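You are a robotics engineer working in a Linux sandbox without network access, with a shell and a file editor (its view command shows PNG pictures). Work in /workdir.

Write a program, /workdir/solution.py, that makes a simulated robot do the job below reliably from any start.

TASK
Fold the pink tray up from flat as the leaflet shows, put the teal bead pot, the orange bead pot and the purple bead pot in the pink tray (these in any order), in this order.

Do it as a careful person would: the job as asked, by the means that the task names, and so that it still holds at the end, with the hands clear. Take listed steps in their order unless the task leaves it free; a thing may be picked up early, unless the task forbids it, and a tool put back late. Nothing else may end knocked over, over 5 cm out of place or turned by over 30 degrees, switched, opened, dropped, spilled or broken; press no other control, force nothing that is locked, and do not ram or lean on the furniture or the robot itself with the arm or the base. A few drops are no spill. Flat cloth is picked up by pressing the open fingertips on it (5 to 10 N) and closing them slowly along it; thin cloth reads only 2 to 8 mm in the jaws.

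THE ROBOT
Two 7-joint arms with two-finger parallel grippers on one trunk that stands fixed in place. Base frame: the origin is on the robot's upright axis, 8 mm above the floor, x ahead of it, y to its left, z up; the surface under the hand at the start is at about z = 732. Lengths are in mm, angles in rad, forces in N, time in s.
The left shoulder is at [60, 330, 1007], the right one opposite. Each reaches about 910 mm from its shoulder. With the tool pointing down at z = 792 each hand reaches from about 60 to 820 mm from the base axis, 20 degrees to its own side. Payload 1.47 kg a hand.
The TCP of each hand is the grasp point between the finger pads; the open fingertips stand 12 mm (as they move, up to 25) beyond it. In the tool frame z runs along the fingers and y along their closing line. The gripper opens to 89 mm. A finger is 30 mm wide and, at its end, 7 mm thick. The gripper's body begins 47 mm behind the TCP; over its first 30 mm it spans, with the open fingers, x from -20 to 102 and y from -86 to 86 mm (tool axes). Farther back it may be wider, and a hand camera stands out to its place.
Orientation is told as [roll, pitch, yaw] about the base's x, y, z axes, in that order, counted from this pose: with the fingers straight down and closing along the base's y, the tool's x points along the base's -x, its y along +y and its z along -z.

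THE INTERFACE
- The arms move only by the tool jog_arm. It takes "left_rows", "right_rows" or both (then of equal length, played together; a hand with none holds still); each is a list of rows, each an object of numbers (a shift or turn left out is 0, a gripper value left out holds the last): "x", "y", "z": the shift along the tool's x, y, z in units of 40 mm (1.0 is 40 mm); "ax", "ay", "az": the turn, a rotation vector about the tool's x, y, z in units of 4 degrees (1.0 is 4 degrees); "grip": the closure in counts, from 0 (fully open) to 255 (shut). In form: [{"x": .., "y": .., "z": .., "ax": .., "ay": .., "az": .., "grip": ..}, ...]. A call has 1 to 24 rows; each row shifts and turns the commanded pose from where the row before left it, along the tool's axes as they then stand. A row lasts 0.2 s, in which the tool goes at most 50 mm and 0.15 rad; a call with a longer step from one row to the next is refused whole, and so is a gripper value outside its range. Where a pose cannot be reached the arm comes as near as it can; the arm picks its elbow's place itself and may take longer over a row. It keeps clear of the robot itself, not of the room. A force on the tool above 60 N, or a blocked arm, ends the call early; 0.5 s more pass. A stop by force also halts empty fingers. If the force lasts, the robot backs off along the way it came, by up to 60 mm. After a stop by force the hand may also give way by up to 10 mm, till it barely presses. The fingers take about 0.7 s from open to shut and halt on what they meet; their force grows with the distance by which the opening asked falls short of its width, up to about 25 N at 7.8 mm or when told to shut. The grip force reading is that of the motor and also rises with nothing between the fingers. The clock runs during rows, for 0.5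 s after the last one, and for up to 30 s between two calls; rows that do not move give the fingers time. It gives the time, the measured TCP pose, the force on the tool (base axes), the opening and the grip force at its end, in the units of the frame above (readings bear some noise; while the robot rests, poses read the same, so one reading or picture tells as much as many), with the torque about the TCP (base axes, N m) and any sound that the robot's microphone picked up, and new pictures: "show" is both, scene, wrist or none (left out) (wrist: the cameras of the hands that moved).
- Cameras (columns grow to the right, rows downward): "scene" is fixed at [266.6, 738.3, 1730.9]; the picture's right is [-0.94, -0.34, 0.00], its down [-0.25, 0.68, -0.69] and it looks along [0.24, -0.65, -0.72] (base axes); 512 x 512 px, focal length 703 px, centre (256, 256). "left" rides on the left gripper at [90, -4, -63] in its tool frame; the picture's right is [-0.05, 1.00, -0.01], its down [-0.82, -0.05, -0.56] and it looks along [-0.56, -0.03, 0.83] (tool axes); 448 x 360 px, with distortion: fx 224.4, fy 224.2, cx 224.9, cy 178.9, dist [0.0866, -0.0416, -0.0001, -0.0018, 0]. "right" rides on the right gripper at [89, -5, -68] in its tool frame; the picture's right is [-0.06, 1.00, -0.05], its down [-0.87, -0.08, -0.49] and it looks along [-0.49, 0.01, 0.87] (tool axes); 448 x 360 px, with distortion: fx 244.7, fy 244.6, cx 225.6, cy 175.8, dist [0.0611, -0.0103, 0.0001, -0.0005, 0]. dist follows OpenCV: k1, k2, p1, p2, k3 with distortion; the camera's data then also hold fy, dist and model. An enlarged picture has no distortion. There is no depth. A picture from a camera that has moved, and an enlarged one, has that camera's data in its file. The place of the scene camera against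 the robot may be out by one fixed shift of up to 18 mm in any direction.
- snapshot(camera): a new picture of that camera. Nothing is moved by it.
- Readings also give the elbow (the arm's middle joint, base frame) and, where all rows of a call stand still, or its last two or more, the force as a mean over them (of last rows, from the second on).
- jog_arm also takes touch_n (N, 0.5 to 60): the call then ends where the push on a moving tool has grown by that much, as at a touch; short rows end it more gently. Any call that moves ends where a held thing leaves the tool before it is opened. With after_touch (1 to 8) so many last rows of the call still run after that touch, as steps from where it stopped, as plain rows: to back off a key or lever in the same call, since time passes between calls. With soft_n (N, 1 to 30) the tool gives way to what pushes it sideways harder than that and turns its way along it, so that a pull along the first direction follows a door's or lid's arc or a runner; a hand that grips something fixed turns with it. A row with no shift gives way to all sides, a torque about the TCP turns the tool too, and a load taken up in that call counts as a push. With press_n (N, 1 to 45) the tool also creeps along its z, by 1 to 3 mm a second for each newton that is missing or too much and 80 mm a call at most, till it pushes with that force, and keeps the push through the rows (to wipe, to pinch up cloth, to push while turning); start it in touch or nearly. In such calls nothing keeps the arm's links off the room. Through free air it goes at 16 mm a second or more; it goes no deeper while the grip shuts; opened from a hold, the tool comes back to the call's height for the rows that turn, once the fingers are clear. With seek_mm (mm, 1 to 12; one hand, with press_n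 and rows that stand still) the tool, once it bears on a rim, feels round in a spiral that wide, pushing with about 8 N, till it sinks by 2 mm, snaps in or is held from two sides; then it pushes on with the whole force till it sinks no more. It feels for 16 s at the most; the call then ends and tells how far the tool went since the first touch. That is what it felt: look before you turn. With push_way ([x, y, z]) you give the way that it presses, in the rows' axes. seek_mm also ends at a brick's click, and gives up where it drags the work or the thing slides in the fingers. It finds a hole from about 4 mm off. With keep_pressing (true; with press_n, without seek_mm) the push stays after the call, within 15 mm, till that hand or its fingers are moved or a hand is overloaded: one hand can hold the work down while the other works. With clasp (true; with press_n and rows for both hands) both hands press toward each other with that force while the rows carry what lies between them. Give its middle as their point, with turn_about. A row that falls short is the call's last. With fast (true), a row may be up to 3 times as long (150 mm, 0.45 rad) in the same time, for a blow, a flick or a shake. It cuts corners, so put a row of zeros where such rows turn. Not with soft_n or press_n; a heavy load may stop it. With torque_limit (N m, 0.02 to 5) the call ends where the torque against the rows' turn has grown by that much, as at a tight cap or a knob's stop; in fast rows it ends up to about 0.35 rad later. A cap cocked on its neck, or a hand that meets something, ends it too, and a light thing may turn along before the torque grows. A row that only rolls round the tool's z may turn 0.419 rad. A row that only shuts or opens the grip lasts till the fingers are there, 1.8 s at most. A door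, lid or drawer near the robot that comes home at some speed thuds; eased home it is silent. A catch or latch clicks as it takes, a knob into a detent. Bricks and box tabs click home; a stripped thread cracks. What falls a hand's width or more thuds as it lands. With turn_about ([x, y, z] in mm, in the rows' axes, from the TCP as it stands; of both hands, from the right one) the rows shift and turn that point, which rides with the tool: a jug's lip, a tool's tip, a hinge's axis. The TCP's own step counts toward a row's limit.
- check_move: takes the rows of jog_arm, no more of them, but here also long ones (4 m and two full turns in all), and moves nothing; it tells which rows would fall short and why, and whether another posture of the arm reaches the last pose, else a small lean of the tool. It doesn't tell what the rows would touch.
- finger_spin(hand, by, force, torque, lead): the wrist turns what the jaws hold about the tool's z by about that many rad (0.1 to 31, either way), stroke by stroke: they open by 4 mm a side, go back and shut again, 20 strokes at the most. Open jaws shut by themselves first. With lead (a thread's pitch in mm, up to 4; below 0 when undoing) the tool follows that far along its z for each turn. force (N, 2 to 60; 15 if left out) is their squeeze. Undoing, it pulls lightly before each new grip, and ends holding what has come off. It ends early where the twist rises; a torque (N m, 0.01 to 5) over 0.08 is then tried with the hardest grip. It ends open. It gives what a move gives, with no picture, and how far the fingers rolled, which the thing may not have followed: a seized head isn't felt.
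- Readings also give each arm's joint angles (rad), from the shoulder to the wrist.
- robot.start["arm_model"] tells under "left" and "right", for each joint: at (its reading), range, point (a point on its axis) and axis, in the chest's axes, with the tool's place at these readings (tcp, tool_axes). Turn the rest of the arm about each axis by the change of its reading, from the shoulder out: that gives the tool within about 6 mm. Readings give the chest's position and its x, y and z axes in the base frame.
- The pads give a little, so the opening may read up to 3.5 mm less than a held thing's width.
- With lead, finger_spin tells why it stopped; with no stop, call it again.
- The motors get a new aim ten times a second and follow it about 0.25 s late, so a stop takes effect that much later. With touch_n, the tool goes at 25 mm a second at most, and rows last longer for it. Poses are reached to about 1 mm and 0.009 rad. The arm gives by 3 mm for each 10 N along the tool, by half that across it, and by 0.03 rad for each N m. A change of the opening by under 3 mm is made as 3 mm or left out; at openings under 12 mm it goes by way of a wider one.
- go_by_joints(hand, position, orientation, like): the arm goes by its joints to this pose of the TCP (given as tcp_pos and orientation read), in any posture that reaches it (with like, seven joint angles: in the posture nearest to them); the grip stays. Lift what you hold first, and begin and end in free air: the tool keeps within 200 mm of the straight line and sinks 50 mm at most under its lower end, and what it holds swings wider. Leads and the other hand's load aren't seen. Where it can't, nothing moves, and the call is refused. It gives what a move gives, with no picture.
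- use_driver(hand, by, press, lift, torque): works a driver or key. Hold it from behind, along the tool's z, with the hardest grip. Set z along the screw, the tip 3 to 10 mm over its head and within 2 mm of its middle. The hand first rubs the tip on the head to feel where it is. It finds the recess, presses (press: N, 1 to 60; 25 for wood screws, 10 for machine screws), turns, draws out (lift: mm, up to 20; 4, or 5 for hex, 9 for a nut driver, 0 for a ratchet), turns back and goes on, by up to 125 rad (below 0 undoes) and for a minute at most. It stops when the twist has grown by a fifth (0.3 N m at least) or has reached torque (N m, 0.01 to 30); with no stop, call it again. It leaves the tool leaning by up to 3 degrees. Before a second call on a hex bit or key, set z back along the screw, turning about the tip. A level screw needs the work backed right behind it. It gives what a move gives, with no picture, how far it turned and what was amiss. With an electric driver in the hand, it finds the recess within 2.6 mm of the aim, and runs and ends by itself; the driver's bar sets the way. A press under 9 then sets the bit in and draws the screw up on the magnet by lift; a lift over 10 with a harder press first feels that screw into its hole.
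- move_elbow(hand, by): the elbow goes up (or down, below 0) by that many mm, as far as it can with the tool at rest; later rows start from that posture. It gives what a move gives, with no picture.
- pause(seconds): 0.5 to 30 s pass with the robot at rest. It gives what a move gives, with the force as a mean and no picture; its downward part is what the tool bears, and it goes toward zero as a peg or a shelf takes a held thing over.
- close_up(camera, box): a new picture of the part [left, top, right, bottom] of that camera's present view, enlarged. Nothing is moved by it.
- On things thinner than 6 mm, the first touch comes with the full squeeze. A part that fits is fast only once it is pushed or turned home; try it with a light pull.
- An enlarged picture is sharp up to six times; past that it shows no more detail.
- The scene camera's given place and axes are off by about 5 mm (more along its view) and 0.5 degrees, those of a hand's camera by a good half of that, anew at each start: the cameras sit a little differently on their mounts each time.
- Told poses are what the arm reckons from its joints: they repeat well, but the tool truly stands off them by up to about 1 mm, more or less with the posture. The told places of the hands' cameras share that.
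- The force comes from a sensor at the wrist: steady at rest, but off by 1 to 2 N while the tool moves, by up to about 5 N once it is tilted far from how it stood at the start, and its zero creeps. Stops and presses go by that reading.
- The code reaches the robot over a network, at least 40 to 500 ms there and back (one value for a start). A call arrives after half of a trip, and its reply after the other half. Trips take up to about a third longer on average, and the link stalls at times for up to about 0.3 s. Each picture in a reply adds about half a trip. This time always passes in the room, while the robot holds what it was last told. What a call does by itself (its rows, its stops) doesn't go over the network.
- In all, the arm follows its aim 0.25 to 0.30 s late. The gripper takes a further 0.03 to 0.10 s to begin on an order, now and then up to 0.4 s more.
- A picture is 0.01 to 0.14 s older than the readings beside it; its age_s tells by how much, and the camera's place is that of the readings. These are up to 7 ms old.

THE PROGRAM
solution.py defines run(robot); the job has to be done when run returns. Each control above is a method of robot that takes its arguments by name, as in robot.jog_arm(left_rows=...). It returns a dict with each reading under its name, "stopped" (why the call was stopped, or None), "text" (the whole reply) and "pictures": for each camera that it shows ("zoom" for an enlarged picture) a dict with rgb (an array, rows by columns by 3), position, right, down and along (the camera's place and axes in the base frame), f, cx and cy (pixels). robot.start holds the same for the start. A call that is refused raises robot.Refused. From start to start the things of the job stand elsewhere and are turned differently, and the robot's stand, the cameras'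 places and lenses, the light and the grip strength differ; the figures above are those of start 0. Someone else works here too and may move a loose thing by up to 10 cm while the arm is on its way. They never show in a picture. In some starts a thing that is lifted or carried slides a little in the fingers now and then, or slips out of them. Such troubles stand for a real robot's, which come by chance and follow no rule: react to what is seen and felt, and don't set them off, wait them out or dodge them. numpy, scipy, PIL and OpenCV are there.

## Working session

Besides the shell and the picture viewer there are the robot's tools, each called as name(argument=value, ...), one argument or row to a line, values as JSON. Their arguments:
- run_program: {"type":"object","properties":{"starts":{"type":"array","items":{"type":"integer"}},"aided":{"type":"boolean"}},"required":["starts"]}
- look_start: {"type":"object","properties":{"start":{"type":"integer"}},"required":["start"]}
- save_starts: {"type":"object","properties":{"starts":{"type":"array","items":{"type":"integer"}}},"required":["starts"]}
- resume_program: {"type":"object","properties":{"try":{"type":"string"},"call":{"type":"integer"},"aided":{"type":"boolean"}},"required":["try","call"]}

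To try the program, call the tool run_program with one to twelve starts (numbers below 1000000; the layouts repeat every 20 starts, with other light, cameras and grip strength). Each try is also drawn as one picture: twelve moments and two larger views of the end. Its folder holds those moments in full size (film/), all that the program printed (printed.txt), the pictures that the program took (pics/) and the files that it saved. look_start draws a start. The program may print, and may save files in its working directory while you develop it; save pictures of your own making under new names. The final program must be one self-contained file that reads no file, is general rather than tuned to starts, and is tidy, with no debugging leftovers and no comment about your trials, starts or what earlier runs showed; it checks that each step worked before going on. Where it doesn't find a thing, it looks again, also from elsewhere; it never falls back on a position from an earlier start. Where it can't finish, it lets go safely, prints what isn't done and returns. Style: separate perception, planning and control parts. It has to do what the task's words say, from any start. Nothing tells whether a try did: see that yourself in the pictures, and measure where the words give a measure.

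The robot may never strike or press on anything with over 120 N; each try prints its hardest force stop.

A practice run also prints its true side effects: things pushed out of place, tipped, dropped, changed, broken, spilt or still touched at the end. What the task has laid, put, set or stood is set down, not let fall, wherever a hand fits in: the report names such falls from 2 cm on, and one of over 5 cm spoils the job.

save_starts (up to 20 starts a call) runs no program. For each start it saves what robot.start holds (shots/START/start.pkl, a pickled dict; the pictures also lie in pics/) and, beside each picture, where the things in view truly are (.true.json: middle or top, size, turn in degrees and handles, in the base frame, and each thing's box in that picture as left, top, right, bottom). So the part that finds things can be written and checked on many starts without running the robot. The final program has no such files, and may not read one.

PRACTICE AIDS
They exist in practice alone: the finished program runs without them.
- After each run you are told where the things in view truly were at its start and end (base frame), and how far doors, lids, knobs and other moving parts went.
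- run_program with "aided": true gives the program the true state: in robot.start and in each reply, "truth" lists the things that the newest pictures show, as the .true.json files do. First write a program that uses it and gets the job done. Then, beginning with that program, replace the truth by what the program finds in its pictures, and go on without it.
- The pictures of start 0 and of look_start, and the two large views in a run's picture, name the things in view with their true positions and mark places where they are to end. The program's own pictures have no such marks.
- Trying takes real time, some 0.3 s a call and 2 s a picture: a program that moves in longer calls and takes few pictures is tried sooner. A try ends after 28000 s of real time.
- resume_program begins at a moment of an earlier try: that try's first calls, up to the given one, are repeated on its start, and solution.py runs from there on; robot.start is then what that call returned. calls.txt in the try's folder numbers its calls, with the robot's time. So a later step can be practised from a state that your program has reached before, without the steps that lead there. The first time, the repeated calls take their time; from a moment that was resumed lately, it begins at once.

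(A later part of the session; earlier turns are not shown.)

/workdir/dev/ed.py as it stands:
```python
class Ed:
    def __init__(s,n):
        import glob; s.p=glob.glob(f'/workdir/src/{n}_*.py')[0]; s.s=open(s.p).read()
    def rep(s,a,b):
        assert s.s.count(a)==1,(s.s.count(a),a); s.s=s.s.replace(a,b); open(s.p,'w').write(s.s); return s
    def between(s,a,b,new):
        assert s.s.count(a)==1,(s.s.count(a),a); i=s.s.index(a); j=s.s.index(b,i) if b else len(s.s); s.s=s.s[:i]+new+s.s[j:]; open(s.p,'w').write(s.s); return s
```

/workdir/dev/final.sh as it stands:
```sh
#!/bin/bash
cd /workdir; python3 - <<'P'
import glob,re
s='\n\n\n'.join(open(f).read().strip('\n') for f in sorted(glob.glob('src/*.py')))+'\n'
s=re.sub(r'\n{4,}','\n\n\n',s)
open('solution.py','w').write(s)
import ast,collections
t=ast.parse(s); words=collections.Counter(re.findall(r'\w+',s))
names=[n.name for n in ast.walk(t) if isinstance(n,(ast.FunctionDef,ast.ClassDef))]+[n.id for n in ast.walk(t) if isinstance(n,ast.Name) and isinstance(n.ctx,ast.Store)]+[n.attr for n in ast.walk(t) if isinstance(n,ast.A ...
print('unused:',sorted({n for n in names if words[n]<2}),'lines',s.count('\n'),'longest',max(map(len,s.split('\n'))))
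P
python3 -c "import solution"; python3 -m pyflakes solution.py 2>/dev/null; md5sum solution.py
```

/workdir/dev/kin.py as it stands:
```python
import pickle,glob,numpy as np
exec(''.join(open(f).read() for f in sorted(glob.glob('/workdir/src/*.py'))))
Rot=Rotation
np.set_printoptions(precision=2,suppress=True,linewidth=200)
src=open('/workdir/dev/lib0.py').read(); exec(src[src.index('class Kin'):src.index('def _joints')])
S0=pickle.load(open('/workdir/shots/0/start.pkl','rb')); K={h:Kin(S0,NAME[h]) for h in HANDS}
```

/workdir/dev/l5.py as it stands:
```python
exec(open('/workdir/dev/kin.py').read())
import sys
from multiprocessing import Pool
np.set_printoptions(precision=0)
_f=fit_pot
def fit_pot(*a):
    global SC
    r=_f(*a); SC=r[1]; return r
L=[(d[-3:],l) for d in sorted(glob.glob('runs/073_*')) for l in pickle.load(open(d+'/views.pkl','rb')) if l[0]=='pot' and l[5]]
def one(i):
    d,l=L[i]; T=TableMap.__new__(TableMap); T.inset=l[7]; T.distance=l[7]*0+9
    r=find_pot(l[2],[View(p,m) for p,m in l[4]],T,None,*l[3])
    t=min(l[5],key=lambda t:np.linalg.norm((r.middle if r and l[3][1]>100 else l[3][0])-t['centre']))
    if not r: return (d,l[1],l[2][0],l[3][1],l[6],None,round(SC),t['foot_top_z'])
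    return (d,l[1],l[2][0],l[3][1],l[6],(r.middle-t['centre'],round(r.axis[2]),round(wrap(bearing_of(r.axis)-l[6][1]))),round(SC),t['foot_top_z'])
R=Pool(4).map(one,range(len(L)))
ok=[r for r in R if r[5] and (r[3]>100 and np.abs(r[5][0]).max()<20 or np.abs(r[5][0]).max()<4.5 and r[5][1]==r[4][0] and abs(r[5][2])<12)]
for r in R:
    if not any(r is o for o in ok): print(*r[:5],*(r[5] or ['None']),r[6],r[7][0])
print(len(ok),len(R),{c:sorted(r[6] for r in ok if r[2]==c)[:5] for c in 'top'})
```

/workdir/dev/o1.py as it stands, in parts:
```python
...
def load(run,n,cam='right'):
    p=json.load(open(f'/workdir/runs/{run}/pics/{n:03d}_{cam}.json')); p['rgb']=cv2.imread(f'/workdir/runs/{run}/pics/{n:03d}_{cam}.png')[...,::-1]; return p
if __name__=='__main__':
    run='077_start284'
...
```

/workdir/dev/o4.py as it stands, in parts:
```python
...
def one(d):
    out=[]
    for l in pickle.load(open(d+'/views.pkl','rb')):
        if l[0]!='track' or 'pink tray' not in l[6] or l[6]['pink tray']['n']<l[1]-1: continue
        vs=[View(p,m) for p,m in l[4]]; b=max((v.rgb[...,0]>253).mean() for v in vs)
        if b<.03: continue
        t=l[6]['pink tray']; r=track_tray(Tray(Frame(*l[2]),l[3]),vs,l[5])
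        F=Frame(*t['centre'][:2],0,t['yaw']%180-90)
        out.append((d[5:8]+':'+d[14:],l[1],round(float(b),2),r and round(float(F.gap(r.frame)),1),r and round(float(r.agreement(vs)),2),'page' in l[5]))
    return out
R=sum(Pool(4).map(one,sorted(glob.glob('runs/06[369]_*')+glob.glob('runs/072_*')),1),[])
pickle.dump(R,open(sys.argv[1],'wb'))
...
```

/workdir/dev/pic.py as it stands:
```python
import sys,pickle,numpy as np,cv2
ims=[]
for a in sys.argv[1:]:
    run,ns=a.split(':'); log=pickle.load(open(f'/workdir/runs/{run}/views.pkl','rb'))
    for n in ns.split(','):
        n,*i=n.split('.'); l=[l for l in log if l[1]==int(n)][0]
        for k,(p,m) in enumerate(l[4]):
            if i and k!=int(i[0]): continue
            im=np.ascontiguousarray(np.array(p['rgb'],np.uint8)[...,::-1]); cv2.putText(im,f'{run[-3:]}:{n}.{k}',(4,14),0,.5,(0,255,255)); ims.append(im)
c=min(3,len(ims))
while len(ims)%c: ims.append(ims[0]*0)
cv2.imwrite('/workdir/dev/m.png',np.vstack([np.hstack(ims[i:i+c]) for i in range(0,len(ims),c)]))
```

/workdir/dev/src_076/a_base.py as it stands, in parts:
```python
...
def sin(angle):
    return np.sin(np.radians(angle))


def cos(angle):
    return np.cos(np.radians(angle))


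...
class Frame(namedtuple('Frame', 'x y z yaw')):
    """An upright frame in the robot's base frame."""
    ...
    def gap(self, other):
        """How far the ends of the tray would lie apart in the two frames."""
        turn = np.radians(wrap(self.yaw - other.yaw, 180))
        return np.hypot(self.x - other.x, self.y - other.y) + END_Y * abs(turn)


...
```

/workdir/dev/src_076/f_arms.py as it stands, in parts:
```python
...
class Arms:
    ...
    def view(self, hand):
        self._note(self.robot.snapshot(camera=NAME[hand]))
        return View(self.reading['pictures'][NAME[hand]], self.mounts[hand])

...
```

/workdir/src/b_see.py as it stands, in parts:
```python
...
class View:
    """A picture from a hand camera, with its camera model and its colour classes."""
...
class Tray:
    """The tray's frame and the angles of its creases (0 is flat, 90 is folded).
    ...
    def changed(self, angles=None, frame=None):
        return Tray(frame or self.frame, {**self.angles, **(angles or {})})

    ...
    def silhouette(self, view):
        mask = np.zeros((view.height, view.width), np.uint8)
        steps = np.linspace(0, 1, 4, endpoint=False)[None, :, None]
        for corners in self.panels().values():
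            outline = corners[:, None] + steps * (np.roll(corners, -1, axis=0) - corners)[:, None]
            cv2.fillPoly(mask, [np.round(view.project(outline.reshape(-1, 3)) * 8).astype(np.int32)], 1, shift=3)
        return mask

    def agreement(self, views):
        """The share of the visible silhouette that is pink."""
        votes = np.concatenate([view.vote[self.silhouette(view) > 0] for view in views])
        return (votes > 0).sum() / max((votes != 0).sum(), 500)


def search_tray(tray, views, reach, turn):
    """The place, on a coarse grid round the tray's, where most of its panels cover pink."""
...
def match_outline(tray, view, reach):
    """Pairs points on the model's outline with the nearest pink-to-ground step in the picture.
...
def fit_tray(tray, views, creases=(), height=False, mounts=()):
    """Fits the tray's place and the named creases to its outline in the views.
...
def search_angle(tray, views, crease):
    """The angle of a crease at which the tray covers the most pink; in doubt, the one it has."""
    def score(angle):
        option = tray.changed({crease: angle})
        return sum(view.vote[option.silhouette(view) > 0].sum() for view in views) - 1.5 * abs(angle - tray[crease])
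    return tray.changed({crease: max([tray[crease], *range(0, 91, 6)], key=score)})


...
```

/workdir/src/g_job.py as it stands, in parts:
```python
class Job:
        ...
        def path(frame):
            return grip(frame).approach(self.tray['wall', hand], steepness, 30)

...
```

```bash
cd /workdir && grep -nE "see|slide|turn_page|survey" runs/069_start156/printed.txt | head -16 | cut -c1-110; python3 dev/pic.py 069_start156:15,54; python3 - <<'E'
import glob,cv2,numpy as np,pickle
R=[]
for d in glob.glob('/workdir/shots/*')+glob.glob('/workdir/runs/077_*')+glob.glob('/workdir/runs/069_*')+glob.glob('/workdir/runs/06[36]_*'):
    b=[]
    for c in ('left','right'):
        im=cv2.imread(f'{d}/pics/000_{c}.png'); b.append(round(float((im[...,1]>249).mean()),2) if im is not None else 0)
    R.append((max(b),d.split('/')[-1],b))
print(len(R),[r[1:] for r in sorted(R)[::-1][:16]])
b=pickle.load(open('/workdir/dev/o4b.pkl','rb')); print([r[:5] for r in b if r[3]>7 and not r[5]])
E
```

```text
1:   11 see [611.5  14.9 -23.8] 0.94  | err[-2.5 -6.1  1.2] 
2:   13 see [615.9  22.2 -25.2] 0.89  | err[ 1.9  1.2 -0.2] 
3:   15 see [613.7  17.1 -25.1] 0.93  | err[-0.3 -3.9 -0.1] 
5:18 survey
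6:   36 see [610.8  20.2 -24.8] 0.91  | err[-3.2 -0.8  0.2] 
7:   36 see [640.5  43.5 -37.6] 0.96  | err[ 26.5  22.5 -12.6] 
8:   54 see [611.5  22.  -24.8] 0.91  | err[-2.5  1.   0.2] 
9:   54 see [636.8  47.1 -34.6] 0.97  | err[22.8 26.1 -9.6] 
10:   72 see [611.2  21.9 -24.8] 0.91  | err[-2.8  0.9  0.2] 
11:   72 see [611.3  21.6 -25. ] 0.97  | err[-2.7  0.6  0. ] 
14:72 slide_blank
15:   78 see [613.4  19.9 -24.9] 0.90  | err[-0.6 -1.1  0.1] 
18:   91 see [607.4  98.  -24.7] 0.99  | err[ 0.4 -0.   0.3] 
21:   118 see [607.8  98.1 -25. ] 1.00  | err[-0.2  0.1  0. ] 
23:129 slide_blank
24:   135 see [607.   97.2 -25.1] 0.96  | err[-1.  -0.8 -0.1] 
94 [('077_start284', [0.03, 0.64]), ('25', [0.21, 0.01]), ('063_start123', [0.18, 0.0]), ('0', [0.0, 0.18]), ('19', [0.16, 0.0]), ('066_start138', [0.14, 0.0]), ('069_start137', [0.1, 0.01]), ('066_start137', [0.1, 0.01]), ('412', [0.05, 0.09]), ('24', [0.09, 0.0]), ('14', [0.09, 0.0]), ('066_start152', [0.09, 0.02]), ('063_start136', [0.09, 0.03]), ('077_start221', [0.0, 0.07]), ('407', [0.06, 0.0]), ('2', [0.06, 0.01])]
[('063:135', 11, 0.22, 7.1, 0.97), ('066:137', 11, 0.26, 8.3, 0.94), ('066:137', 13, 0.27, 11.2, 0.96), ('066:137', 15, 0.26, 8.2, 0.94), ('066:137', 17, 0.27, 10.6, 0.95), ('069:137', 11, 0.26, 8.4, 0.94), ('069:137', 13, 0.27, 11.4, 0.95), ('069:137', 15, 0.26, 8.1, 0.94), ('069:137', 17, 0.27, 11.3, 0.95), ('069:156', 11, 0.27, 8.7, 0.94), ('069:156', 15, 0.31, 7.8, 0.94), ('069:156', 36, 0.21, 55.8, 0.97), ('069:156', 54, 0.24, 56.9, 0.98)]
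```

View /workdir/dev/m.png

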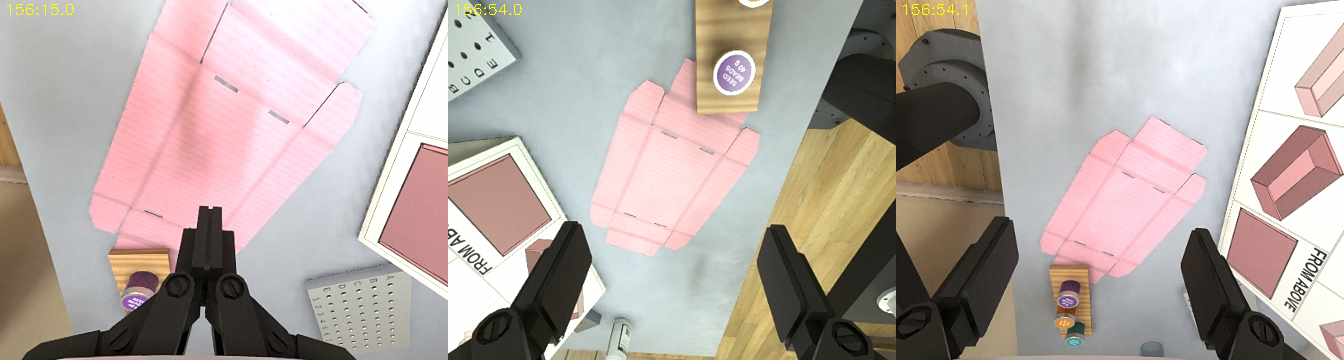

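```bash
cd /workdir && cat > dev/o5.py <<'E'
import sys; sys.path.insert(0,'/workdir/dev')
from o1 import *
from multiprocessing import Pool
np.set_printoptions(precision=1)
def both(l):
    vs=[View(p,m) for p,m in l[4]]; tray=Tray(Frame(*l[2]),l[3])
    def fit(guess):
        guess = fit_tray(guess, vs)
        for crease in l[5]: guess = search_angle(guess, vs, crease)
        return fit_tray(guess, vs, l[5])
    a=fit(tray)
    if a.agreement(vs)>=.96 and a.frame.gap(tray.frame)<=10: return vs,a,None
    return vs,a,fit(search_tray(tray,vs,120,45))
cov=lambda t,vs:int(sum(v.vote[t.silhouette(v)>0].sum() for v in vs))
edges=lambda t,vs:sum(len(match_outline(t,v,3)[0]) for v in vs)
def one(d):
    out=[]
    for l in pickle.load(open(d+'/views.pkl','rb')):
        if l[0]!='track' or 'pink tray' not in l[6]: continue
        vs,a,b=both(l)
        if b is None or a.frame.gap(b.frame)<6: continue
        t=l[6]['pink tray']; F=Frame(*t['centre'][:2],0,t['yaw']%180-90)
        out.append((d[5:8]+':'+d[14:],l[1],'page' in l[5],*[(round(F.gap(x.frame)),round(float(x.agreement(vs)),2),cov(x,vs),edges(x,vs)) for x in (a,b)]))
    return out
if __name__=='__main__':
    l=[l for l in pickle.load(open('runs/069_start156/views.pkl','rb')) if l[0]=='track' and l[1]==54][1]
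    vs,a,b=both(l); ims=[]
    for v in vs:
        im=np.ascontiguousarray(np.array(v.picture['rgb'],np.uint8)[...,::-1])
        for t,c in ((a,(0,255,0)),(b,(255,0,0))): cv2.drawContours(im,cv2.findContours(t.silhouette(v),0,1)[0],-1,c)
        ims.append(im)
    cv2.imwrite('dev/m.png',np.hstack(ims))
    R=sum(Pool(4).map(one,sorted(glob.glob('runs/06[369]_*')+glob.glob('runs/072_*')),1),[])
    pickle.dump(R,open('dev/o5.pkl','wb'))
    for name,rule in (('agree',lambda a,b:b[1]>a[1]+.01),('cover',lambda a,b:b[2]>a[2]+.02*abs(a[2])),('edges',lambda a,b:b[3]>a[3]),('a&c',lambda a,b:b[1]>a[1]+.01 and b[2]>a[2]),('a&e',lambda a,b:b[1]>a[1]+.01 and b[3]>a[3])):
        W=[r for r in R if r[4 if rule(*r[3:]) else 3][0]>min(r[3][0],r[4][0])+4]
        print(name,len(W),len(R),W[:6])
    print('moved',[r for r in R if r[4][0]<r[3][0]-4])
E
time python3 dev/o5.py
```

```text
Traceback (most recent call last):
  File "/workdir/dev/o5.py", line 30, in <module>
    for t,c in ((a,(0,255,0)),(b,(255,0,0))): cv2.drawContours(im,cv2.findContours(t.silhouette(v),0,1)[0],-1,c)
                                                                                   ^^^^^^^^^^^^
AttributeError: 'NoneType' object has no attribute 'silhouette'

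real	0m2.059s
user	0m1.376s
sys	0m0.213s
```

View /workdir/dev/m.png

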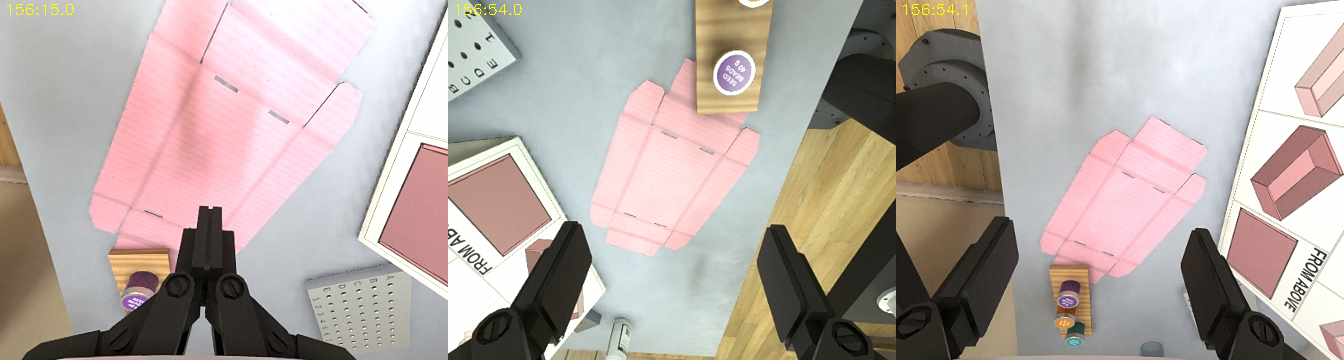

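```bash
cd /workdir && sed -i 's/l\[1\]==54/l[1]==36/' dev/o5.py && time python3 dev/o5.py
```

```text
agree 0 6 []
cover 0 6 []
edges 0 6 []
a&c 0 6 []
a&e 0 6 []
moved []
real	5m43.939s
user	8m20.810s
sys	1m1.758s
```

View /workdir/dev/m.png

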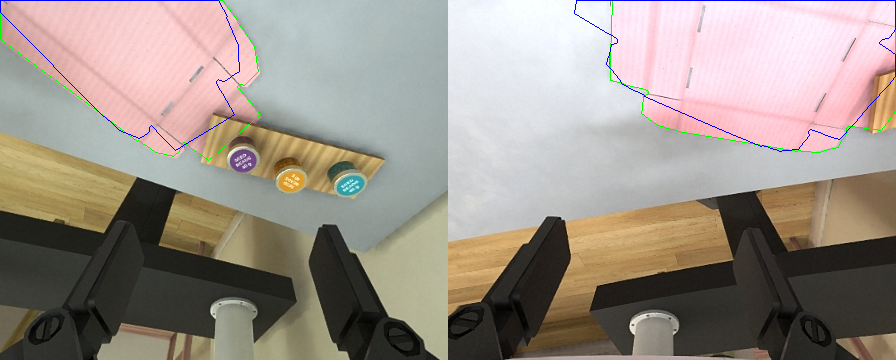

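```bash
cd /workdir && python3 -c "
import pickle
for r in pickle.load(open('dev/o5.pkl','rb')): print(r)"
cat > dev/o6.py <<'E'
import sys; sys.path.insert(0,'/workdir/dev')
from o5 import *
def one(d):
    out=[]; rng=np.random.default_rng(int(d[14:]))
    for l in pickle.load(open(d+'/views.pkl','rb')):
        if l[0]!='track' or 'pink tray' not in l[6] or 'page' in l[5] or rng.random()>.22: continue
        a,r=rng.uniform(0,360),rng.uniform(30,100); l=list(l); l[2]=np.add(l[2],(r*cos(a),r*sin(a),0,rng.uniform(-25,25)))
        vs,a,b=both(l)
        if b is None: b=a
        t=l[6]['pink tray']; F=Frame(*t['centre'][:2],0,t['yaw']%180-90)
        out.append((d[5:8]+':'+d[14:],l[1],len(vs),*[(round(F.gap(x.frame)),round(float(x.agreement(vs)),2),cov(x,vs),edges(x,vs)) for x in (a,b)]))
    return out
R=sum(Pool(4).map(one,sorted(glob.glob('runs/069_*')+glob.glob('runs/072_*')),1),[])
for name,rule in (('agree',lambda a,b:b[1]>a[1]+.01),('cover',lambda a,b:b[2]>a[2]+.02*abs(a[2])),('edges',lambda a,b:b[3]>a[3]),('a&c',lambda a,b:b[1]>a[1]+.01 and b[2]>a[2]),('a&e',lambda a,b:b[1]>a[1]+.01 and b[3]>a[3])):
    W=[r for r in R if r[4 if rule(*r[3:]) else 3][0]>12]
    print(name,len(W),len(R),W[:5])
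E
time python3 dev/o6.py
```

```text
('066:137', 13, False, (8, 0.93, 44885, 98), (11, 0.96, 46220, 94))
('069:137', 13, False, (9, 0.93, 44507, 91), (11, 0.95, 45828, 94))
('069:137', 17, False, (7, 0.93, 44794, 81), (11, 0.95, 46115, 94))
('069:156', 11, False, (9, 0.94, 44455, 89), (6, 0.93, 43714, 87))
('069:156', 36, False, (3, 0.96, 60246, 150), (56, 0.97, 54579, 42))
('069:157', 248, False, (2, 0.98, 22310, 114), (53, 0.95, 10949, 53))
agree 1 109 [('069:156', 54, 2, (163, 0.6, 6283, 31), (240, 0.73, 15541, 63))]
cover 1 109 [('069:156', 54, 2, (163, 0.6, 6283, 31), (240, 0.73, 15541, 63))]
edges 4 109 [('069:148', 226, 1, (1, 0.99, 21111, 113), (36, 0.94, 15449, 129)), ('069:156', 54, 2, (163, 0.6, 6283, 31), (240, 0.73, 15541, 63)), ('069:179', 167, 1, (47, 0.79, 13670, 141), (2, 1.0, 23215, 131)), ('072:155', 151, 2, (30, 0.93, 39824, 395), (1, 1.0, 50655, 336))]
a&c 1 109 [('069:156', 54, 2, (163, 0.6, 6283, 31), (240, 0.73, 15541, 63))]
a&e 3 109 [('069:156', 54, 2, (163, 0.6, 6283, 31), (240, 0.73, 15541, 63)), ('069:179', 167, 1, (47, 0.79, 13670, 141), (2, 1.0, 23215, 131)), ('072:155', 151, 2, (30, 0.93, 39824, 395), (1, 1.0, 50655, 336))]
real	1m37.234s
user	2m11.476s
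sys	0m28.012s
```

```bash
cd /workdir && python3 - <<'E'
import sys; sys.path.insert(0,'/workdir/dev')
from ed import Ed
b=Ed('b')
b.rep('''    def agreement(self, views):
        """The share of the visible silhouette that is pink."""
        votes = np.concatenate([view.vote[self.silhouette(view) > 0] for view in views])
''','''    def _votes(self, views):
        return np.concatenate([view.vote[self.silhouette(view) > 0] for view in views])

    def cover(self, views):
        """The pink pixels in the silhouette, less those of other colours."""
        return self._votes(views).sum()

    def agreement(self, views):
        """The share of the visible silhouette that is pink."""
        votes = self._votes(views)
''')
b.rep('''        option = tray.changed({crease: angle})
        return sum(view.vote[option.silhouette(view) > 0].sum() for view in views) - 1.5 * abs(angle - tray[crease])
''','''        return tray.changed({crease: angle}).cover(views) - 1.5 * abs(angle - tray[crease])
''')
b.rep('''        if searched.agreement(views) > found.agreement(views) + 0.01:''','''        if searched.agreement(views) > found.agreement(views) + 0.01 and searched.cover(views) > found.cover(views):''')
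E
dev/final.sh; cp -r src dev/src_078; python3 dev/l5.py
```

```text
unused: ['__getitem__', 'run'] lines 1706 longest 120
5ae2fab5dcd034c92a0ca498ba00762a  solution.py
165 528 o 70 (-1, 0) [  1.  -5. -12.] -1 0 411 761.0
168 327 o 70 (1, 0) None -59 744.0
168 525 o 70 (-1, 0) [  2.  -3. -14.] -1 0 305 755.0
168 694 p 270 (0, 75) None 17 755.0
72 76 {'t': [268, 450, 469, 478, 484], 'o': [53, 245, 250, 330, 390], 'p': [338, 482, 493, 495, 501]}
```

run_program(
  starts=[284,510,531,552,573,594,615,636,657,678,699],
)

```text
start 284: the program ran to its end; ended at 589 s after 358 calls; force stops 0; side effects: none; picture: runs/079_start284/film.png
truly, at the start (base frame, mm): pink tray middle [485.0, 154.0, 743.0], turned -90.0 degrees; bead pot middle [376.0, -142.0, 773.0], turned -54.0 degrees; pink tray inside top [489.0, 154.0, 744.0], turned -90.0 degrees; bead pot middle [452.0, -140.0, 773.0], turned -89.0 degrees; bead pot middle [543.0, -145.0, 773.0], turned -119.0 degrees; pink tray left outer wall middle [484.0, 273.0, 743.0], turned to 0.0 degrees (shut 90.0, open 0.0); pink tray front wall middle [403.0, 154.0, 743.0], turned to -0.0 degrees (shut 90.0, open 0.0); pink tray left front ear middle [404.0, 273.0, 743.0], turned to -0.0 degrees (shut 90.0, open 0.0); pink tray left wall top middle [484.0, 298.0, 743.0], turned to -0.0 degrees (shut 90.0, open 0.0); pink tray back wall middle [566.0, 154.0, 743.0], turned to -0.0 degrees (shut 90.0, open 0.0); pink tray left back ear middle [564.0, 273.0, 743.0], turned to 0.0 degrees (shut 90.0, open 0.0); pink tray left inner wall middle [484.0, 323.0, 743.0], turned to -0.0 degrees (shut 90.0, open 0.0); pink tray right outer wall middle [485.0, 35.0, 743.0], turned to 0.0 degrees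 (shut 90.0, open 0.0); pink tray right front ear middle [405.0, 35.0, 743.0], turned to -0.0 degrees (shut 90.0, open 0.0); gift tray leaflet middle [730.0, 207.0, 875.0], turned -94.0 degrees; pink tray right back ear middle [565.0, 35.0, 743.0], turned to -0.0 degrees (shut 90.0, open 0.0)
truly, at the end (base frame, mm): pink tray middle [456.0, 157.0, 743.0], turned -88.0 degrees; bead pot middle [456.0, 157.0, 763.0], turned -52.0 degrees; pink tray inside top [460.0, 158.0, 744.0], turned -88.0 degrees; bead pot middle [456.0, 210.0, 763.0], turned -133.0 degrees; bead pot middle [457.0, 102.0, 763.0], turned -117.0 degrees; pink tray left wall top middle [454.0, 251.0, 789.0], turned to 88.6 degrees (shut 90.0, open 0.0); pink tray right wall top middle [459.0, 64.0, 789.0], turned to 88.9 degrees (shut 90.0, open 0.0); pink tray left outer wall middle [454.0, 253.0, 767.0], turned to 89.4 degrees (shut 90.0, open 0.0); pink tray right outer wall middle [459.0, 61.0, 767.0], turned to 89.4 degrees (shut 90.0, open 0.0); pink tray left inner wall middle [454.0, 248.0, 767.0], turned to 90.5 degrees (shut 90.0, open 0.0); pink tray right inner wall middle [459.0, 66.0, 767.0], turned to 91.6 degrees (shut 90.0, open 0.0); pink tray left front ear middle [420.0, 250.0, 765.0], turned to 89.5 degrees (shut 90.0, open 0.0); pink tray left back ear middle [487.0, 252.0, 765.0], turned to 89.5 degrees (shut 90.0, open 0.0); pink tray right front ear middle [426.0, 63.0, 765.0], turned to 89.5 degrees (shut 90.0, open 0.0); pink tray right back ear middle [492.0, 65.0, 765.0], turned to 89.5 degrees (shut 90.0, open 0.0); pink tray front wall middle [398.0, 156.0, 766.0], turned to 89.2 degrees (shut 90.0, open 0.0)
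truly, parts that move: pink tray left outer wall turns from 90 (shut) to 0 (open) degrees: 0 at the start, 0 to 90.6 on the way, 89.4 at the end; pink tray front wall turns from 90 (shut) to 0 (open) degrees: -0 at the start, -0 to 135.7 on the way, 89.2 at the end; pink tray left front ear turns from 90 (shut) to 0 (open) degrees: -0 at the start, -0.1 to 119.7 on the way, 89.5 at the end; pink tray left wall top turns from 90 (shut) to 0 (open) degrees: -0 at the start, -0 to 101.6 on the way, 88.6 at the end; pink tray back wall turns from 90 (shut) to 0 (open) degrees: -0 at the start, -0 to 136.5 on the way, 89.2 at the end; pink tray left back ear turns from 90 (shut) to 0 (open) degrees: 0 at the start, -0.3 to 119.3 on the way, 89.5 at the end; pink tray left inner wall turns from 90 (shut) to 0 (open) degrees: -0 at the start, -0 to 105.8 on the way, 90.5 at the end; pink tray right outer wall turns from 90 (shut) to 0 (open) degrees: 0 at the start, 0 to 90.5 on the way, 89.4 at the end
The tray is folded and the three pots are in it.

start 510: the program ran to its end; ended at 722 s after 360 calls; force stops 0; side effects: none; picture: runs/079_start510/film.png
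truly, at the start (base frame, mm): pink tray middle [533.0, 40.0, 745.0], turned -109.0 degrees; bead pot middle [585.0, -245.0, 774.0], turned -81.0 degrees; pink tray inside top [536.0, 39.0, 746.0], turned -109.0 degrees; bead pot middle [528.0, -322.0, 774.0], turned 127.0 degrees; bead pot middle [488.0, -394.0, 774.0], turned 106.0 degrees; pink tray front wall middle [456.0, 67.0, 745.0], turned to -0.0 degrees (shut 90.0, open 0.0); pink tray right front ear middle [418.0, -45.0, 745.0], turned to -0.0 degrees (shut 90.0, open 0.0); pink tray right outer wall middle [493.0, -72.0, 745.0], turned to 0.0 degrees (shut 90.0, open 0.0); pot board middle [532.0, -310.0, 750.0], turned 149.0 degrees; pink tray left front ear middle [497.0, 179.0, 745.0], turned to -0.0 degrees (shut 90.0, open 0.0); pink tray right wall top middle [485.0, -96.0, 745.0], turned to -0.0 degrees (shut 90.0, open 0.0); pink tray left outer wall middle [572.0, 152.0, 745.0], turned to 0.0 degrees (shut 90.0, open 0.0); pink tray back wall middle [610.0, 13.0, 745.0], turned to -0.0 degrees (shut 90.0, open 0.0); pink tray right inner wall middle [476.0, -119.0, 745.0], turned to -0.0 degrees (shut 90.0, open 0.0); pink tray left wall top middle [581.0, 176.0, 745.0], turned to -0.0 degrees (shut 90.0, open 0.0); spray bottle middle [626.0, -504.0, 879.0], turned -154.0 degrees
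truly, at the end (base frame, mm): pink tray middle [476.0, 63.0, 745.0], turned -90.0 degrees; bead pot middle [477.0, 117.0, 765.0], turned -81.0 degrees; pink tray inside top [480.0, 63.0, 746.0], turned -90.0 degrees; bead pot middle [477.0, 63.0, 765.0], turned 127.0 degrees; bead pot middle [476.0, 9.0, 765.0], turned 106.0 degrees; pink tray right wall top middle [476.0, -31.0, 791.0], turned to 89.3 degrees (shut 90.0, open 0.0); pink tray left wall top middle [476.0, 157.0, 791.0], turned to 88.6 degrees (shut 90.0, open 0.0); pink tray right outer wall middle [476.0, -33.0, 768.0], turned to 89.4 degrees (shut 90.0, open 0.0); pink tray left outer wall middle [476.0, 159.0, 768.0], turned to 89.4 degrees (shut 90.0, open 0.0); pink tray right inner wall middle [476.0, -28.0, 769.0], turned to 91.3 degrees (shut 90.0, open 0.0); pink tray left inner wall middle [476.0, 154.0, 769.0], turned to 90.5 degrees (shut 90.0, open 0.0); pink tray right back ear middle [510.0, -31.0, 767.0], turned to 89.5 degrees (shut 90.0, open 0.0); pink tray right front ear middle [443.0, -31.0, 767.0], turned to 89.5 degrees (shut 90.0, open 0.0); pink tray left front ear middle [443.0, 157.0, 767.0], turned to 89.5 degrees (shut 90.0, open 0.0); pink tray left back ear middle [510.0, 157.0, 767.0], turned to 89.5 degrees (shut 90.0, open 0.0); pink tray back wall middle [535.0, 63.0, 768.0], turned to 89.2 degrees (shut 90.0, open 0.0)
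truly, parts that move: pink tray front wall turns from 90 (shut) to 0 (open) degrees: -0 at the start, -0 to 135.5 on the way, 89.2 at the end; pink tray right front ear turns from 90 (shut) to 0 (open) degrees: -0 at the start, -0.2 to 118.8 on the way, 89.5 at the end; pink tray right outer wall turns from 90 (shut) to 0 (open) degrees: 0 at the start, 0 to 90.6 on the way, 89.4 at the end; pink tray left front ear turns from 90 (shut) to 0 (open) degrees: -0 at the start, -0.1 to 121.3 on the way, 89.5 at the end; pink tray right wall top turns from 90 (shut) to 0 (open) degrees: -0 at the start, -0 to 100.4 on the way, 89.3 at the end; pink tray left outer wall turns from 90 (shut) to 0 (open) degrees: 0 at the start, 0 to 90.6 on the way, 89.4 at the end; pink tray back wall turns from 90 (shut) to 0 (open) degrees: -0 at the start, -0 to 136.1 on the way, 89.2 at the end; pink tray right inner wall turns from 90 (shut) to 0 (open) degrees: -0 at the start, -0 to 106.8 on the way, 91.3 at the end
The tray is folded and the three pots are in it.

start 531: the program ran to its end; ended at 590 s after 358 calls; force stops 0; side effects: none; picture: runs/079_start531/film.png
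truly, at the start (base frame, mm): pink tray middle [445.0, 198.0, 733.0], turned -85.0 degrees; bead pot middle [393.0, -86.0, 763.0], turned -40.0 degrees; pink tray inside top [449.0, 198.0, 734.0], turned -85.0 degrees; bead pot middle [446.0, -138.0, 763.0], turned 85.0 degrees; bead pot middle [517.0, -174.0, 763.0], turned 85.0 degrees; pot board middle [453.0, -138.0, 738.0], turned -127.0 degrees; pink tray front wall middle [364.0, 191.0, 733.0], turned to -0.0 degrees (shut 90.0, open 0.0); pink tray right outer wall middle [456.0, 79.0, 733.0], turned to 0.0 degrees (shut 90.0, open 0.0); pink tray back wall middle [527.0, 205.0, 733.0], turned to -0.0 degrees (shut 90.0, open 0.0); pink tray right front ear middle [376.0, 72.0, 733.0], turned to -0.0 degrees (shut 90.0, open 0.0); pink tray right wall top middle [458.0, 54.0, 733.0], turned to -0.0 degrees (shut 90.0, open 0.0); pink tray left outer wall middle [435.0, 316.0, 733.0], turned to 0.0 degrees (shut 90.0, open 0.0); pink tray right back ear middle [535.0, 87.0, 733.0], turned to -0.0 degrees (shut 90.0, open 0.0); pink tray left front ear middle [355.0, 309.0, 733.0], turned to -0.0 degrees (shut 90.0, open 0.0); pink tray right inner wall middle [460.0, 29.0, 733.0], turned to -0.0 degrees (shut 90.0, open 0.0); pink tray left wall top middle [433.0, 342.0, 733.0], turned to -0.0 degrees (shut 90.0, open 0.0)
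truly, at the end (base frame, mm): pink tray middle [434.0, 184.0, 733.0], turned -87.0 degrees; bead pot middle [432.0, 238.0, 752.0], turned -53.0 degrees; pink tray inside top [438.0, 184.0, 734.0], turned -87.0 degrees; bead pot middle [434.0, 183.0, 752.0], turned 73.0 degrees; bead pot middle [437.0, 130.0, 752.0], turned 87.0 degrees; pink tray left wall top middle [429.0, 277.0, 779.0], turned to 88.6 degrees (shut 90.0, open 0.0); pink tray right wall top middle [439.0, 90.0, 779.0], turned to 89.2 degrees (shut 90.0, open 0.0); pink tray left outer wall middle [428.0, 280.0, 756.0], turned to 89.4 degrees (shut 90.0, open 0.0); pink tray left inner wall middle [429.0, 274.0, 756.0], turned to 90.5 degrees (shut 90.0, open 0.0); pink tray right outer wall middle [439.0, 88.0, 756.0], turned to 89.4 degrees (shut 90.0, open 0.0); pink tray right inner wall middle [439.0, 92.0, 756.0], turned to 91.3 degrees (shut 90.0, open 0.0); pink tray left back ear middle [462.0, 279.0, 754.0], turned to 89.5 degrees (shut 90.0, open 0.0); pink tray left front ear middle [395.0, 275.0, 755.0], turned to 89.5 degrees (shut 90.0, open 0.0); pink tray right back ear middle [472.0, 92.0, 754.0], turned to 89.5 degrees (shut 90.0, open 0.0); pink tray right front ear middle [405.0, 88.0, 755.0], turned to 89.5 degrees (shut 90.0, open 0.0); pink tray back wall middle [492.0, 187.0, 756.0], turned to 89.4 degrees (shut 90.0, open 0.0)
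truly, parts that move: pink tray front wall turns from 90 (shut) to 0 (open) degrees: -0 at the start, -0 to 135.4 on the way, 89.3 at the end; pink tray right outer wall turns from 90 (shut) to 0 (open) degrees: 0 at the start, 0 to 90.5 on the way, 89.4 at the end; pink tray back wall turns from 90 (shut) to 0 (open) degrees: -0 at the start, -0 to 136.5 on the way, 89.4 at the end; pink tray right front ear turns from 90 (shut) to 0 (open) degrees: -0 at the start, -0.1 to 117.7 on the way, 89.5 at the end; pink tray right wall top turns from 90 (shut) to 0 (open) degrees: -0 at the start, -0 to 100.5 on the way, 89.2 at the end; pink tray left outer wall turns from 90 (shut) to 0 (open) degrees: 0 at the start, 0 to 90.6 on the way, 89.4 at the end; pink tray right back ear turns from 90 (shut) to 0 (open) degrees: -0 at the start, -0.2 to 119.3 on the way, 89.5 at the end; pink tray left front ear turns from 90 (shut) to 0 (open) degrees: -0 at the start, -0.1 to 120 on the way, 89.5 at the end
The tray is folded and the three pots are in it.

start 552: the program ran to its end; ended at 593 s after 358 calls; force stops 0; side effects: none; picture: runs/079_start552/film.png
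truly, at the start (base frame, mm): pink tray middle [491.0, 143.0, 746.0], turned 107.0 degrees; bead pot middle [507.0, -328.0, 775.0], turned 82.0 degrees; pink tray inside top [488.0, 142.0, 747.0], turned 107.0 degrees; bead pot middle [525.0, -257.0, 775.0], turned -15.0 degrees; bead pot middle [548.0, -159.0, 775.0], turned 175.0 degrees; pot board middle [520.0, -250.0, 751.0], turned -13.0 degrees; pink tray back wall middle [413.0, 120.0, 746.0], turned to -0.0 degrees (shut 90.0, open 0.0); pink tray left back ear middle [448.0, 6.0, 746.0], turned to 0.0 degrees (shut 90.0, open 0.0); pink tray left outer wall middle [525.0, 29.0, 746.0], turned to 0.0 degrees (shut 90.0, open 0.0); pink tray left wall top middle [532.0, 5.0, 746.0], turned to -0.0 degrees (shut 90.0, open 0.0); pink tray front wall middle [570.0, 166.0, 746.0], turned to -0.0 degrees (shut 90.0, open 0.0); pink tray left inner wall middle [540.0, -19.0, 746.0], turned to -0.0 degrees (shut 90.0, open 0.0); pink tray left front ear middle [602.0, 52.0, 746.0], turned to -0.0 degrees (shut 90.0, open 0.0); pink tray right back ear middle [381.0, 234.0, 746.0], turned to -0.0 degrees (shut 90.0, open 0.0); pink tray right outer wall middle [457.0, 257.0, 746.0], turned to 0.0 degrees (shut 90.0, open 0.0); pink tray right wall top middle [450.0, 281.0, 746.0], turned to -0.0 degrees (shut 90.0, open 0.0)
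truly, at the end (base frame, mm): pink tray middle [461.0, 133.0, 746.0], turned 92.0 degrees; bead pot middle [465.0, 79.0, 765.0], turned 84.0 degrees; pink tray inside top [457.0, 133.0, 747.0], turned 92.0 degrees; bead pot middle [460.0, 132.0, 765.0], turned -10.0 degrees; bead pot middle [459.0, 188.0, 765.0], turned 174.0 degrees; pink tray right wall top middle [457.0, 227.0, 792.0], turned to 88.6 degrees (shut 90.0, open 0.0); pink tray left wall top middle [465.0, 39.0, 792.0], turned to 88.7 degrees (shut 90.0, open 0.0); pink tray right outer wall middle [457.0, 229.0, 769.0], turned to 89.4 degrees (shut 90.0, open 0.0); pink tray right inner wall middle [457.0, 224.0, 769.0], turned to 90.5 degrees (shut 90.0, open 0.0); pink tray left outer wall middle [465.0, 37.0, 769.0], turned to 89.4 degrees (shut 90.0, open 0.0); pink tray left inner wall middle [465.0, 42.0, 769.0], turned to 91.8 degrees (shut 90.0, open 0.0); pink tray right front ear middle [490.0, 228.0, 768.0], turned to 89.5 degrees (shut 90.0, open 0.0); pink tray right back ear middle [423.0, 225.0, 768.0], turned to 89.5 degrees (shut 90.0, open 0.0); pink tray left back ear middle [431.0, 38.0, 768.0], turned to 89.5 degrees (shut 90.0, open 0.0); pink tray left front ear middle [498.0, 41.0, 768.0], turned to 89.5 degrees (shut 90.0, open 0.0); pink tray front wall middle [520.0, 135.0, 769.0], turned to 89.2 degrees (shut 90.0, open 0.0)
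truly, parts that move: pink tray back wall turns from 90 (shut) to 0 (open) degrees: -0 at the start, -0 to 135.9 on the way, 89.2 at the end; pink tray left back ear turns from 90 (shut) to 0 (open) degrees: 0 at the start, -0.1 to 120.3 on the way, 89.5 at the end; pink tray left outer wall turns from 90 (shut) to 0 (open) degrees: 0 at the start, 0 to 90.5 on the way, 89.4 at the end; pink tray left wall top turns from 90 (shut) to 0 (open) degrees: -0 at the start, -0 to 101.1 on the way, 88.7 at the end; pink tray front wall turns from 90 (shut) to 0 (open) degrees: -0 at the start, -0 to 136.6 on the way, 89.2 at the end; pink tray left inner wall turns from 90 (shut) to 0 (open) degrees: -0 at the start, -0 to 106.9 on the way, 91.8 at the end; pink tray left front ear turns from 90 (shut) to 0 (open) degrees: -0 at the start, -0.2 to 118.3 on the way, 89.5 at the end; pink tray right back ear turns from 90 (shut) to 0 (open) degrees: -0 at the start, -0.3 to 119.2 on the way, 89.5 at the end
The tray is folded and the three pots are in it.

start 573: the program ran to its end; ended at 645 s after 359 calls; force stops 0; side effects: none; picture: runs/079_start573/film.png
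truly, at the start (base frame, mm): pink tray middle [530.0, 107.0, 735.0], turned -106.0 degrees; bead pot middle [552.0, -315.0, 762.0], turned 52.0 degrees; pink tray inside top [533.0, 106.0, 736.0], turned -106.0 degrees; bead pot middle [511.0, -233.0, 762.0], turned -14.0 degrees; bead pot middle [470.0, -173.0, 762.0], turned -42.0 degrees; pot board middle [508.0, -239.0, 740.0], turned 27.0 degrees; pink tray right front ear middle [420.0, 16.0, 735.0], turned to -0.0 degrees (shut 90.0, open 0.0); pink tray front wall middle [451.0, 130.0, 735.0], turned to -0.0 degrees (shut 90.0, open 0.0); pink tray right outer wall middle [496.0, -7.0, 735.0], turned to 0.0 degrees (shut 90.0, open 0.0); pink tray right wall top middle [489.0, -31.0, 735.0], turned to -0.0 degrees (shut 90.0, open 0.0); pink tray right inner wall middle [482.0, -55.0, 735.0], turned to -0.0 degrees (shut 90.0, open 0.0); pink tray left front ear middle [486.0, 244.0, 735.0], turned to -0.0 degrees (shut 90.0, open 0.0); pink tray right back ear middle [573.0, -29.0, 735.0], turned to -0.0 degrees (shut 90.0, open 0.0); pink tray back wall middle [608.0, 85.0, 735.0], turned to -0.0 degrees (shut 90.0, open 0.0); pink tray left outer wall middle [563.0, 222.0, 735.0], turned to 0.0 degrees (shut 90.0, open 0.0); wire jig plate middle [763.0, -322.0, 742.0], turned -79.0 degrees
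truly, at the end (base frame, mm): pink tray middle [472.0, 136.0, 735.0], turned -89.0 degrees; bead pot middle [470.0, 81.0, 753.0], turned 53.0 degrees; pink tray inside top [476.0, 136.0, 736.0], turned -89.0 degrees; bead pot middle [470.0, 136.0, 753.0], turned -12.0 degrees; bead pot middle [469.0, 191.0, 753.0], turned -41.0 degrees; pink tray right wall top middle [473.0, 42.0, 781.0], turned to 89.6 degrees (shut 90.0, open 0.0); pink tray left wall top middle [470.0, 230.0, 781.0], turned to 88.5 degrees (shut 90.0, open 0.0); pink tray right outer wall middle [473.0, 40.0, 758.0], turned to 89.4 degrees (shut 90.0, open 0.0); pink tray left outer wall middle [470.0, 232.0, 758.0], turned to 89.4 degrees (shut 90.0, open 0.0); pink tray right inner wall middle [473.0, 45.0, 759.0], turned to 90.9 degrees (shut 90.0, open 0.0); pink tray left inner wall middle [470.0, 227.0, 759.0], turned to 90.6 degrees (shut 90.0, open 0.0); pink tray right front ear middle [440.0, 42.0, 757.0], turned to 89.5 degrees (shut 90.0, open 0.0); pink tray right back ear middle [507.0, 43.0, 757.0], turned to 89.5 degrees (shut 90.0, open 0.0); pink tray left front ear middle [437.0, 229.0, 757.0], turned to 89.5 degrees (shut 90.0, open 0.0); pink tray left back ear middle [504.0, 230.0, 757.0], turned to 89.5 degrees (shut 90.0, open 0.0); pink tray front wall middle [413.0, 135.0, 758.0], turned to 89.2 degrees (shut 90.0, open 0.0)
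truly, parts that move: pink tray right front ear turns from 90 (shut) to 0 (open) degrees: -0 at the start, -0.2 to 120.5 on the way, 89.5 at the end; pink tray front wall turns from 90 (shut) to 0 (open) degrees: -0 at the start, -0 to 135.4 on the way, 89.2 at the end; pink tray right outer wall turns from 90 (shut) to 0 (open) degrees: 0 at the start, 0 to 90.6 on the way, 89.4 at the end; pink tray right wall top turns from 90 (shut) to 0 (open) degrees: -0 at the start, -0 to 98.7 on the way, 89.6 at the end; pink tray right inner wall turns from 90 (shut) to 0 (open) degrees: -0 at the start, -0 to 106.7 on the way, 90.9 at the end; pink tray left front ear turns from 90 (shut) to 0 (open) degrees: -0 at the start, -0.1 to 119.9 on the way, 89.5 at the end; pink tray right back ear turns from 90 (shut) to 0 (open) degrees: -0 at the start, -0.2 to 121.3 on the way, 89.5 at the end; pink tray back wall turns from 90 (shut) to 0 (open) degrees: -0 at the start, -0 to 136.4 on the way, 89.2 at the end
The tray is folded and the three pots are in it.

start 594: the program ran to its end; ended at 601 s after 359 calls; force stops 0; side effects: none; picture: runs/079_start594/film.png
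truly, at the start (base frame, mm): pink tray middle [515.0, 107.0, 744.0], turned 109.0 degrees; bead pot middle [390.0, -143.0, 774.0], turned -138.0 degrees; pink tray inside top [511.0, 106.0, 745.0], turned 109.0 degrees; bead pot middle [468.0, -178.0, 774.0], turned -88.0 degrees; bead pot middle [550.0, -210.0, 774.0], turned -148.0 degrees; pink tray right back ear middle [400.0, 193.0, 744.0], turned to -0.0 degrees (shut 90.0, open 0.0); pink tray back wall middle [438.0, 80.0, 744.0], turned to -0.0 degrees (shut 90.0, open 0.0); pink tray right outer wall middle [476.0, 219.0, 744.0], turned to 0.0 degrees (shut 90.0, open 0.0); pink tray right wall top middle [468.0, 243.0, 744.0], turned to -0.0 degrees (shut 90.0, open 0.0); pink tray right inner wall middle [460.0, 267.0, 744.0], turned to -0.0 degrees (shut 90.0, open 0.0); pink tray right front ear middle [552.0, 245.0, 744.0], turned to -0.0 degrees (shut 90.0, open 0.0); pink tray front wall middle [592.0, 134.0, 744.0], turned to -0.0 degrees (shut 90.0, open 0.0); pot board middle [471.0, -170.0, 750.0], turned -114.0 degrees; pink tray left back ear middle [478.0, -31.0, 744.0], turned to 0.0 degrees (shut 90.0, open 0.0); pink tray left outer wall middle [554.0, -5.0, 744.0], turned to 0.0 degrees (shut 90.0, open 0.0); pink tray left wall top middle [562.0, -29.0, 744.0], turned to -0.0 degrees (shut 90.0, open 0.0)
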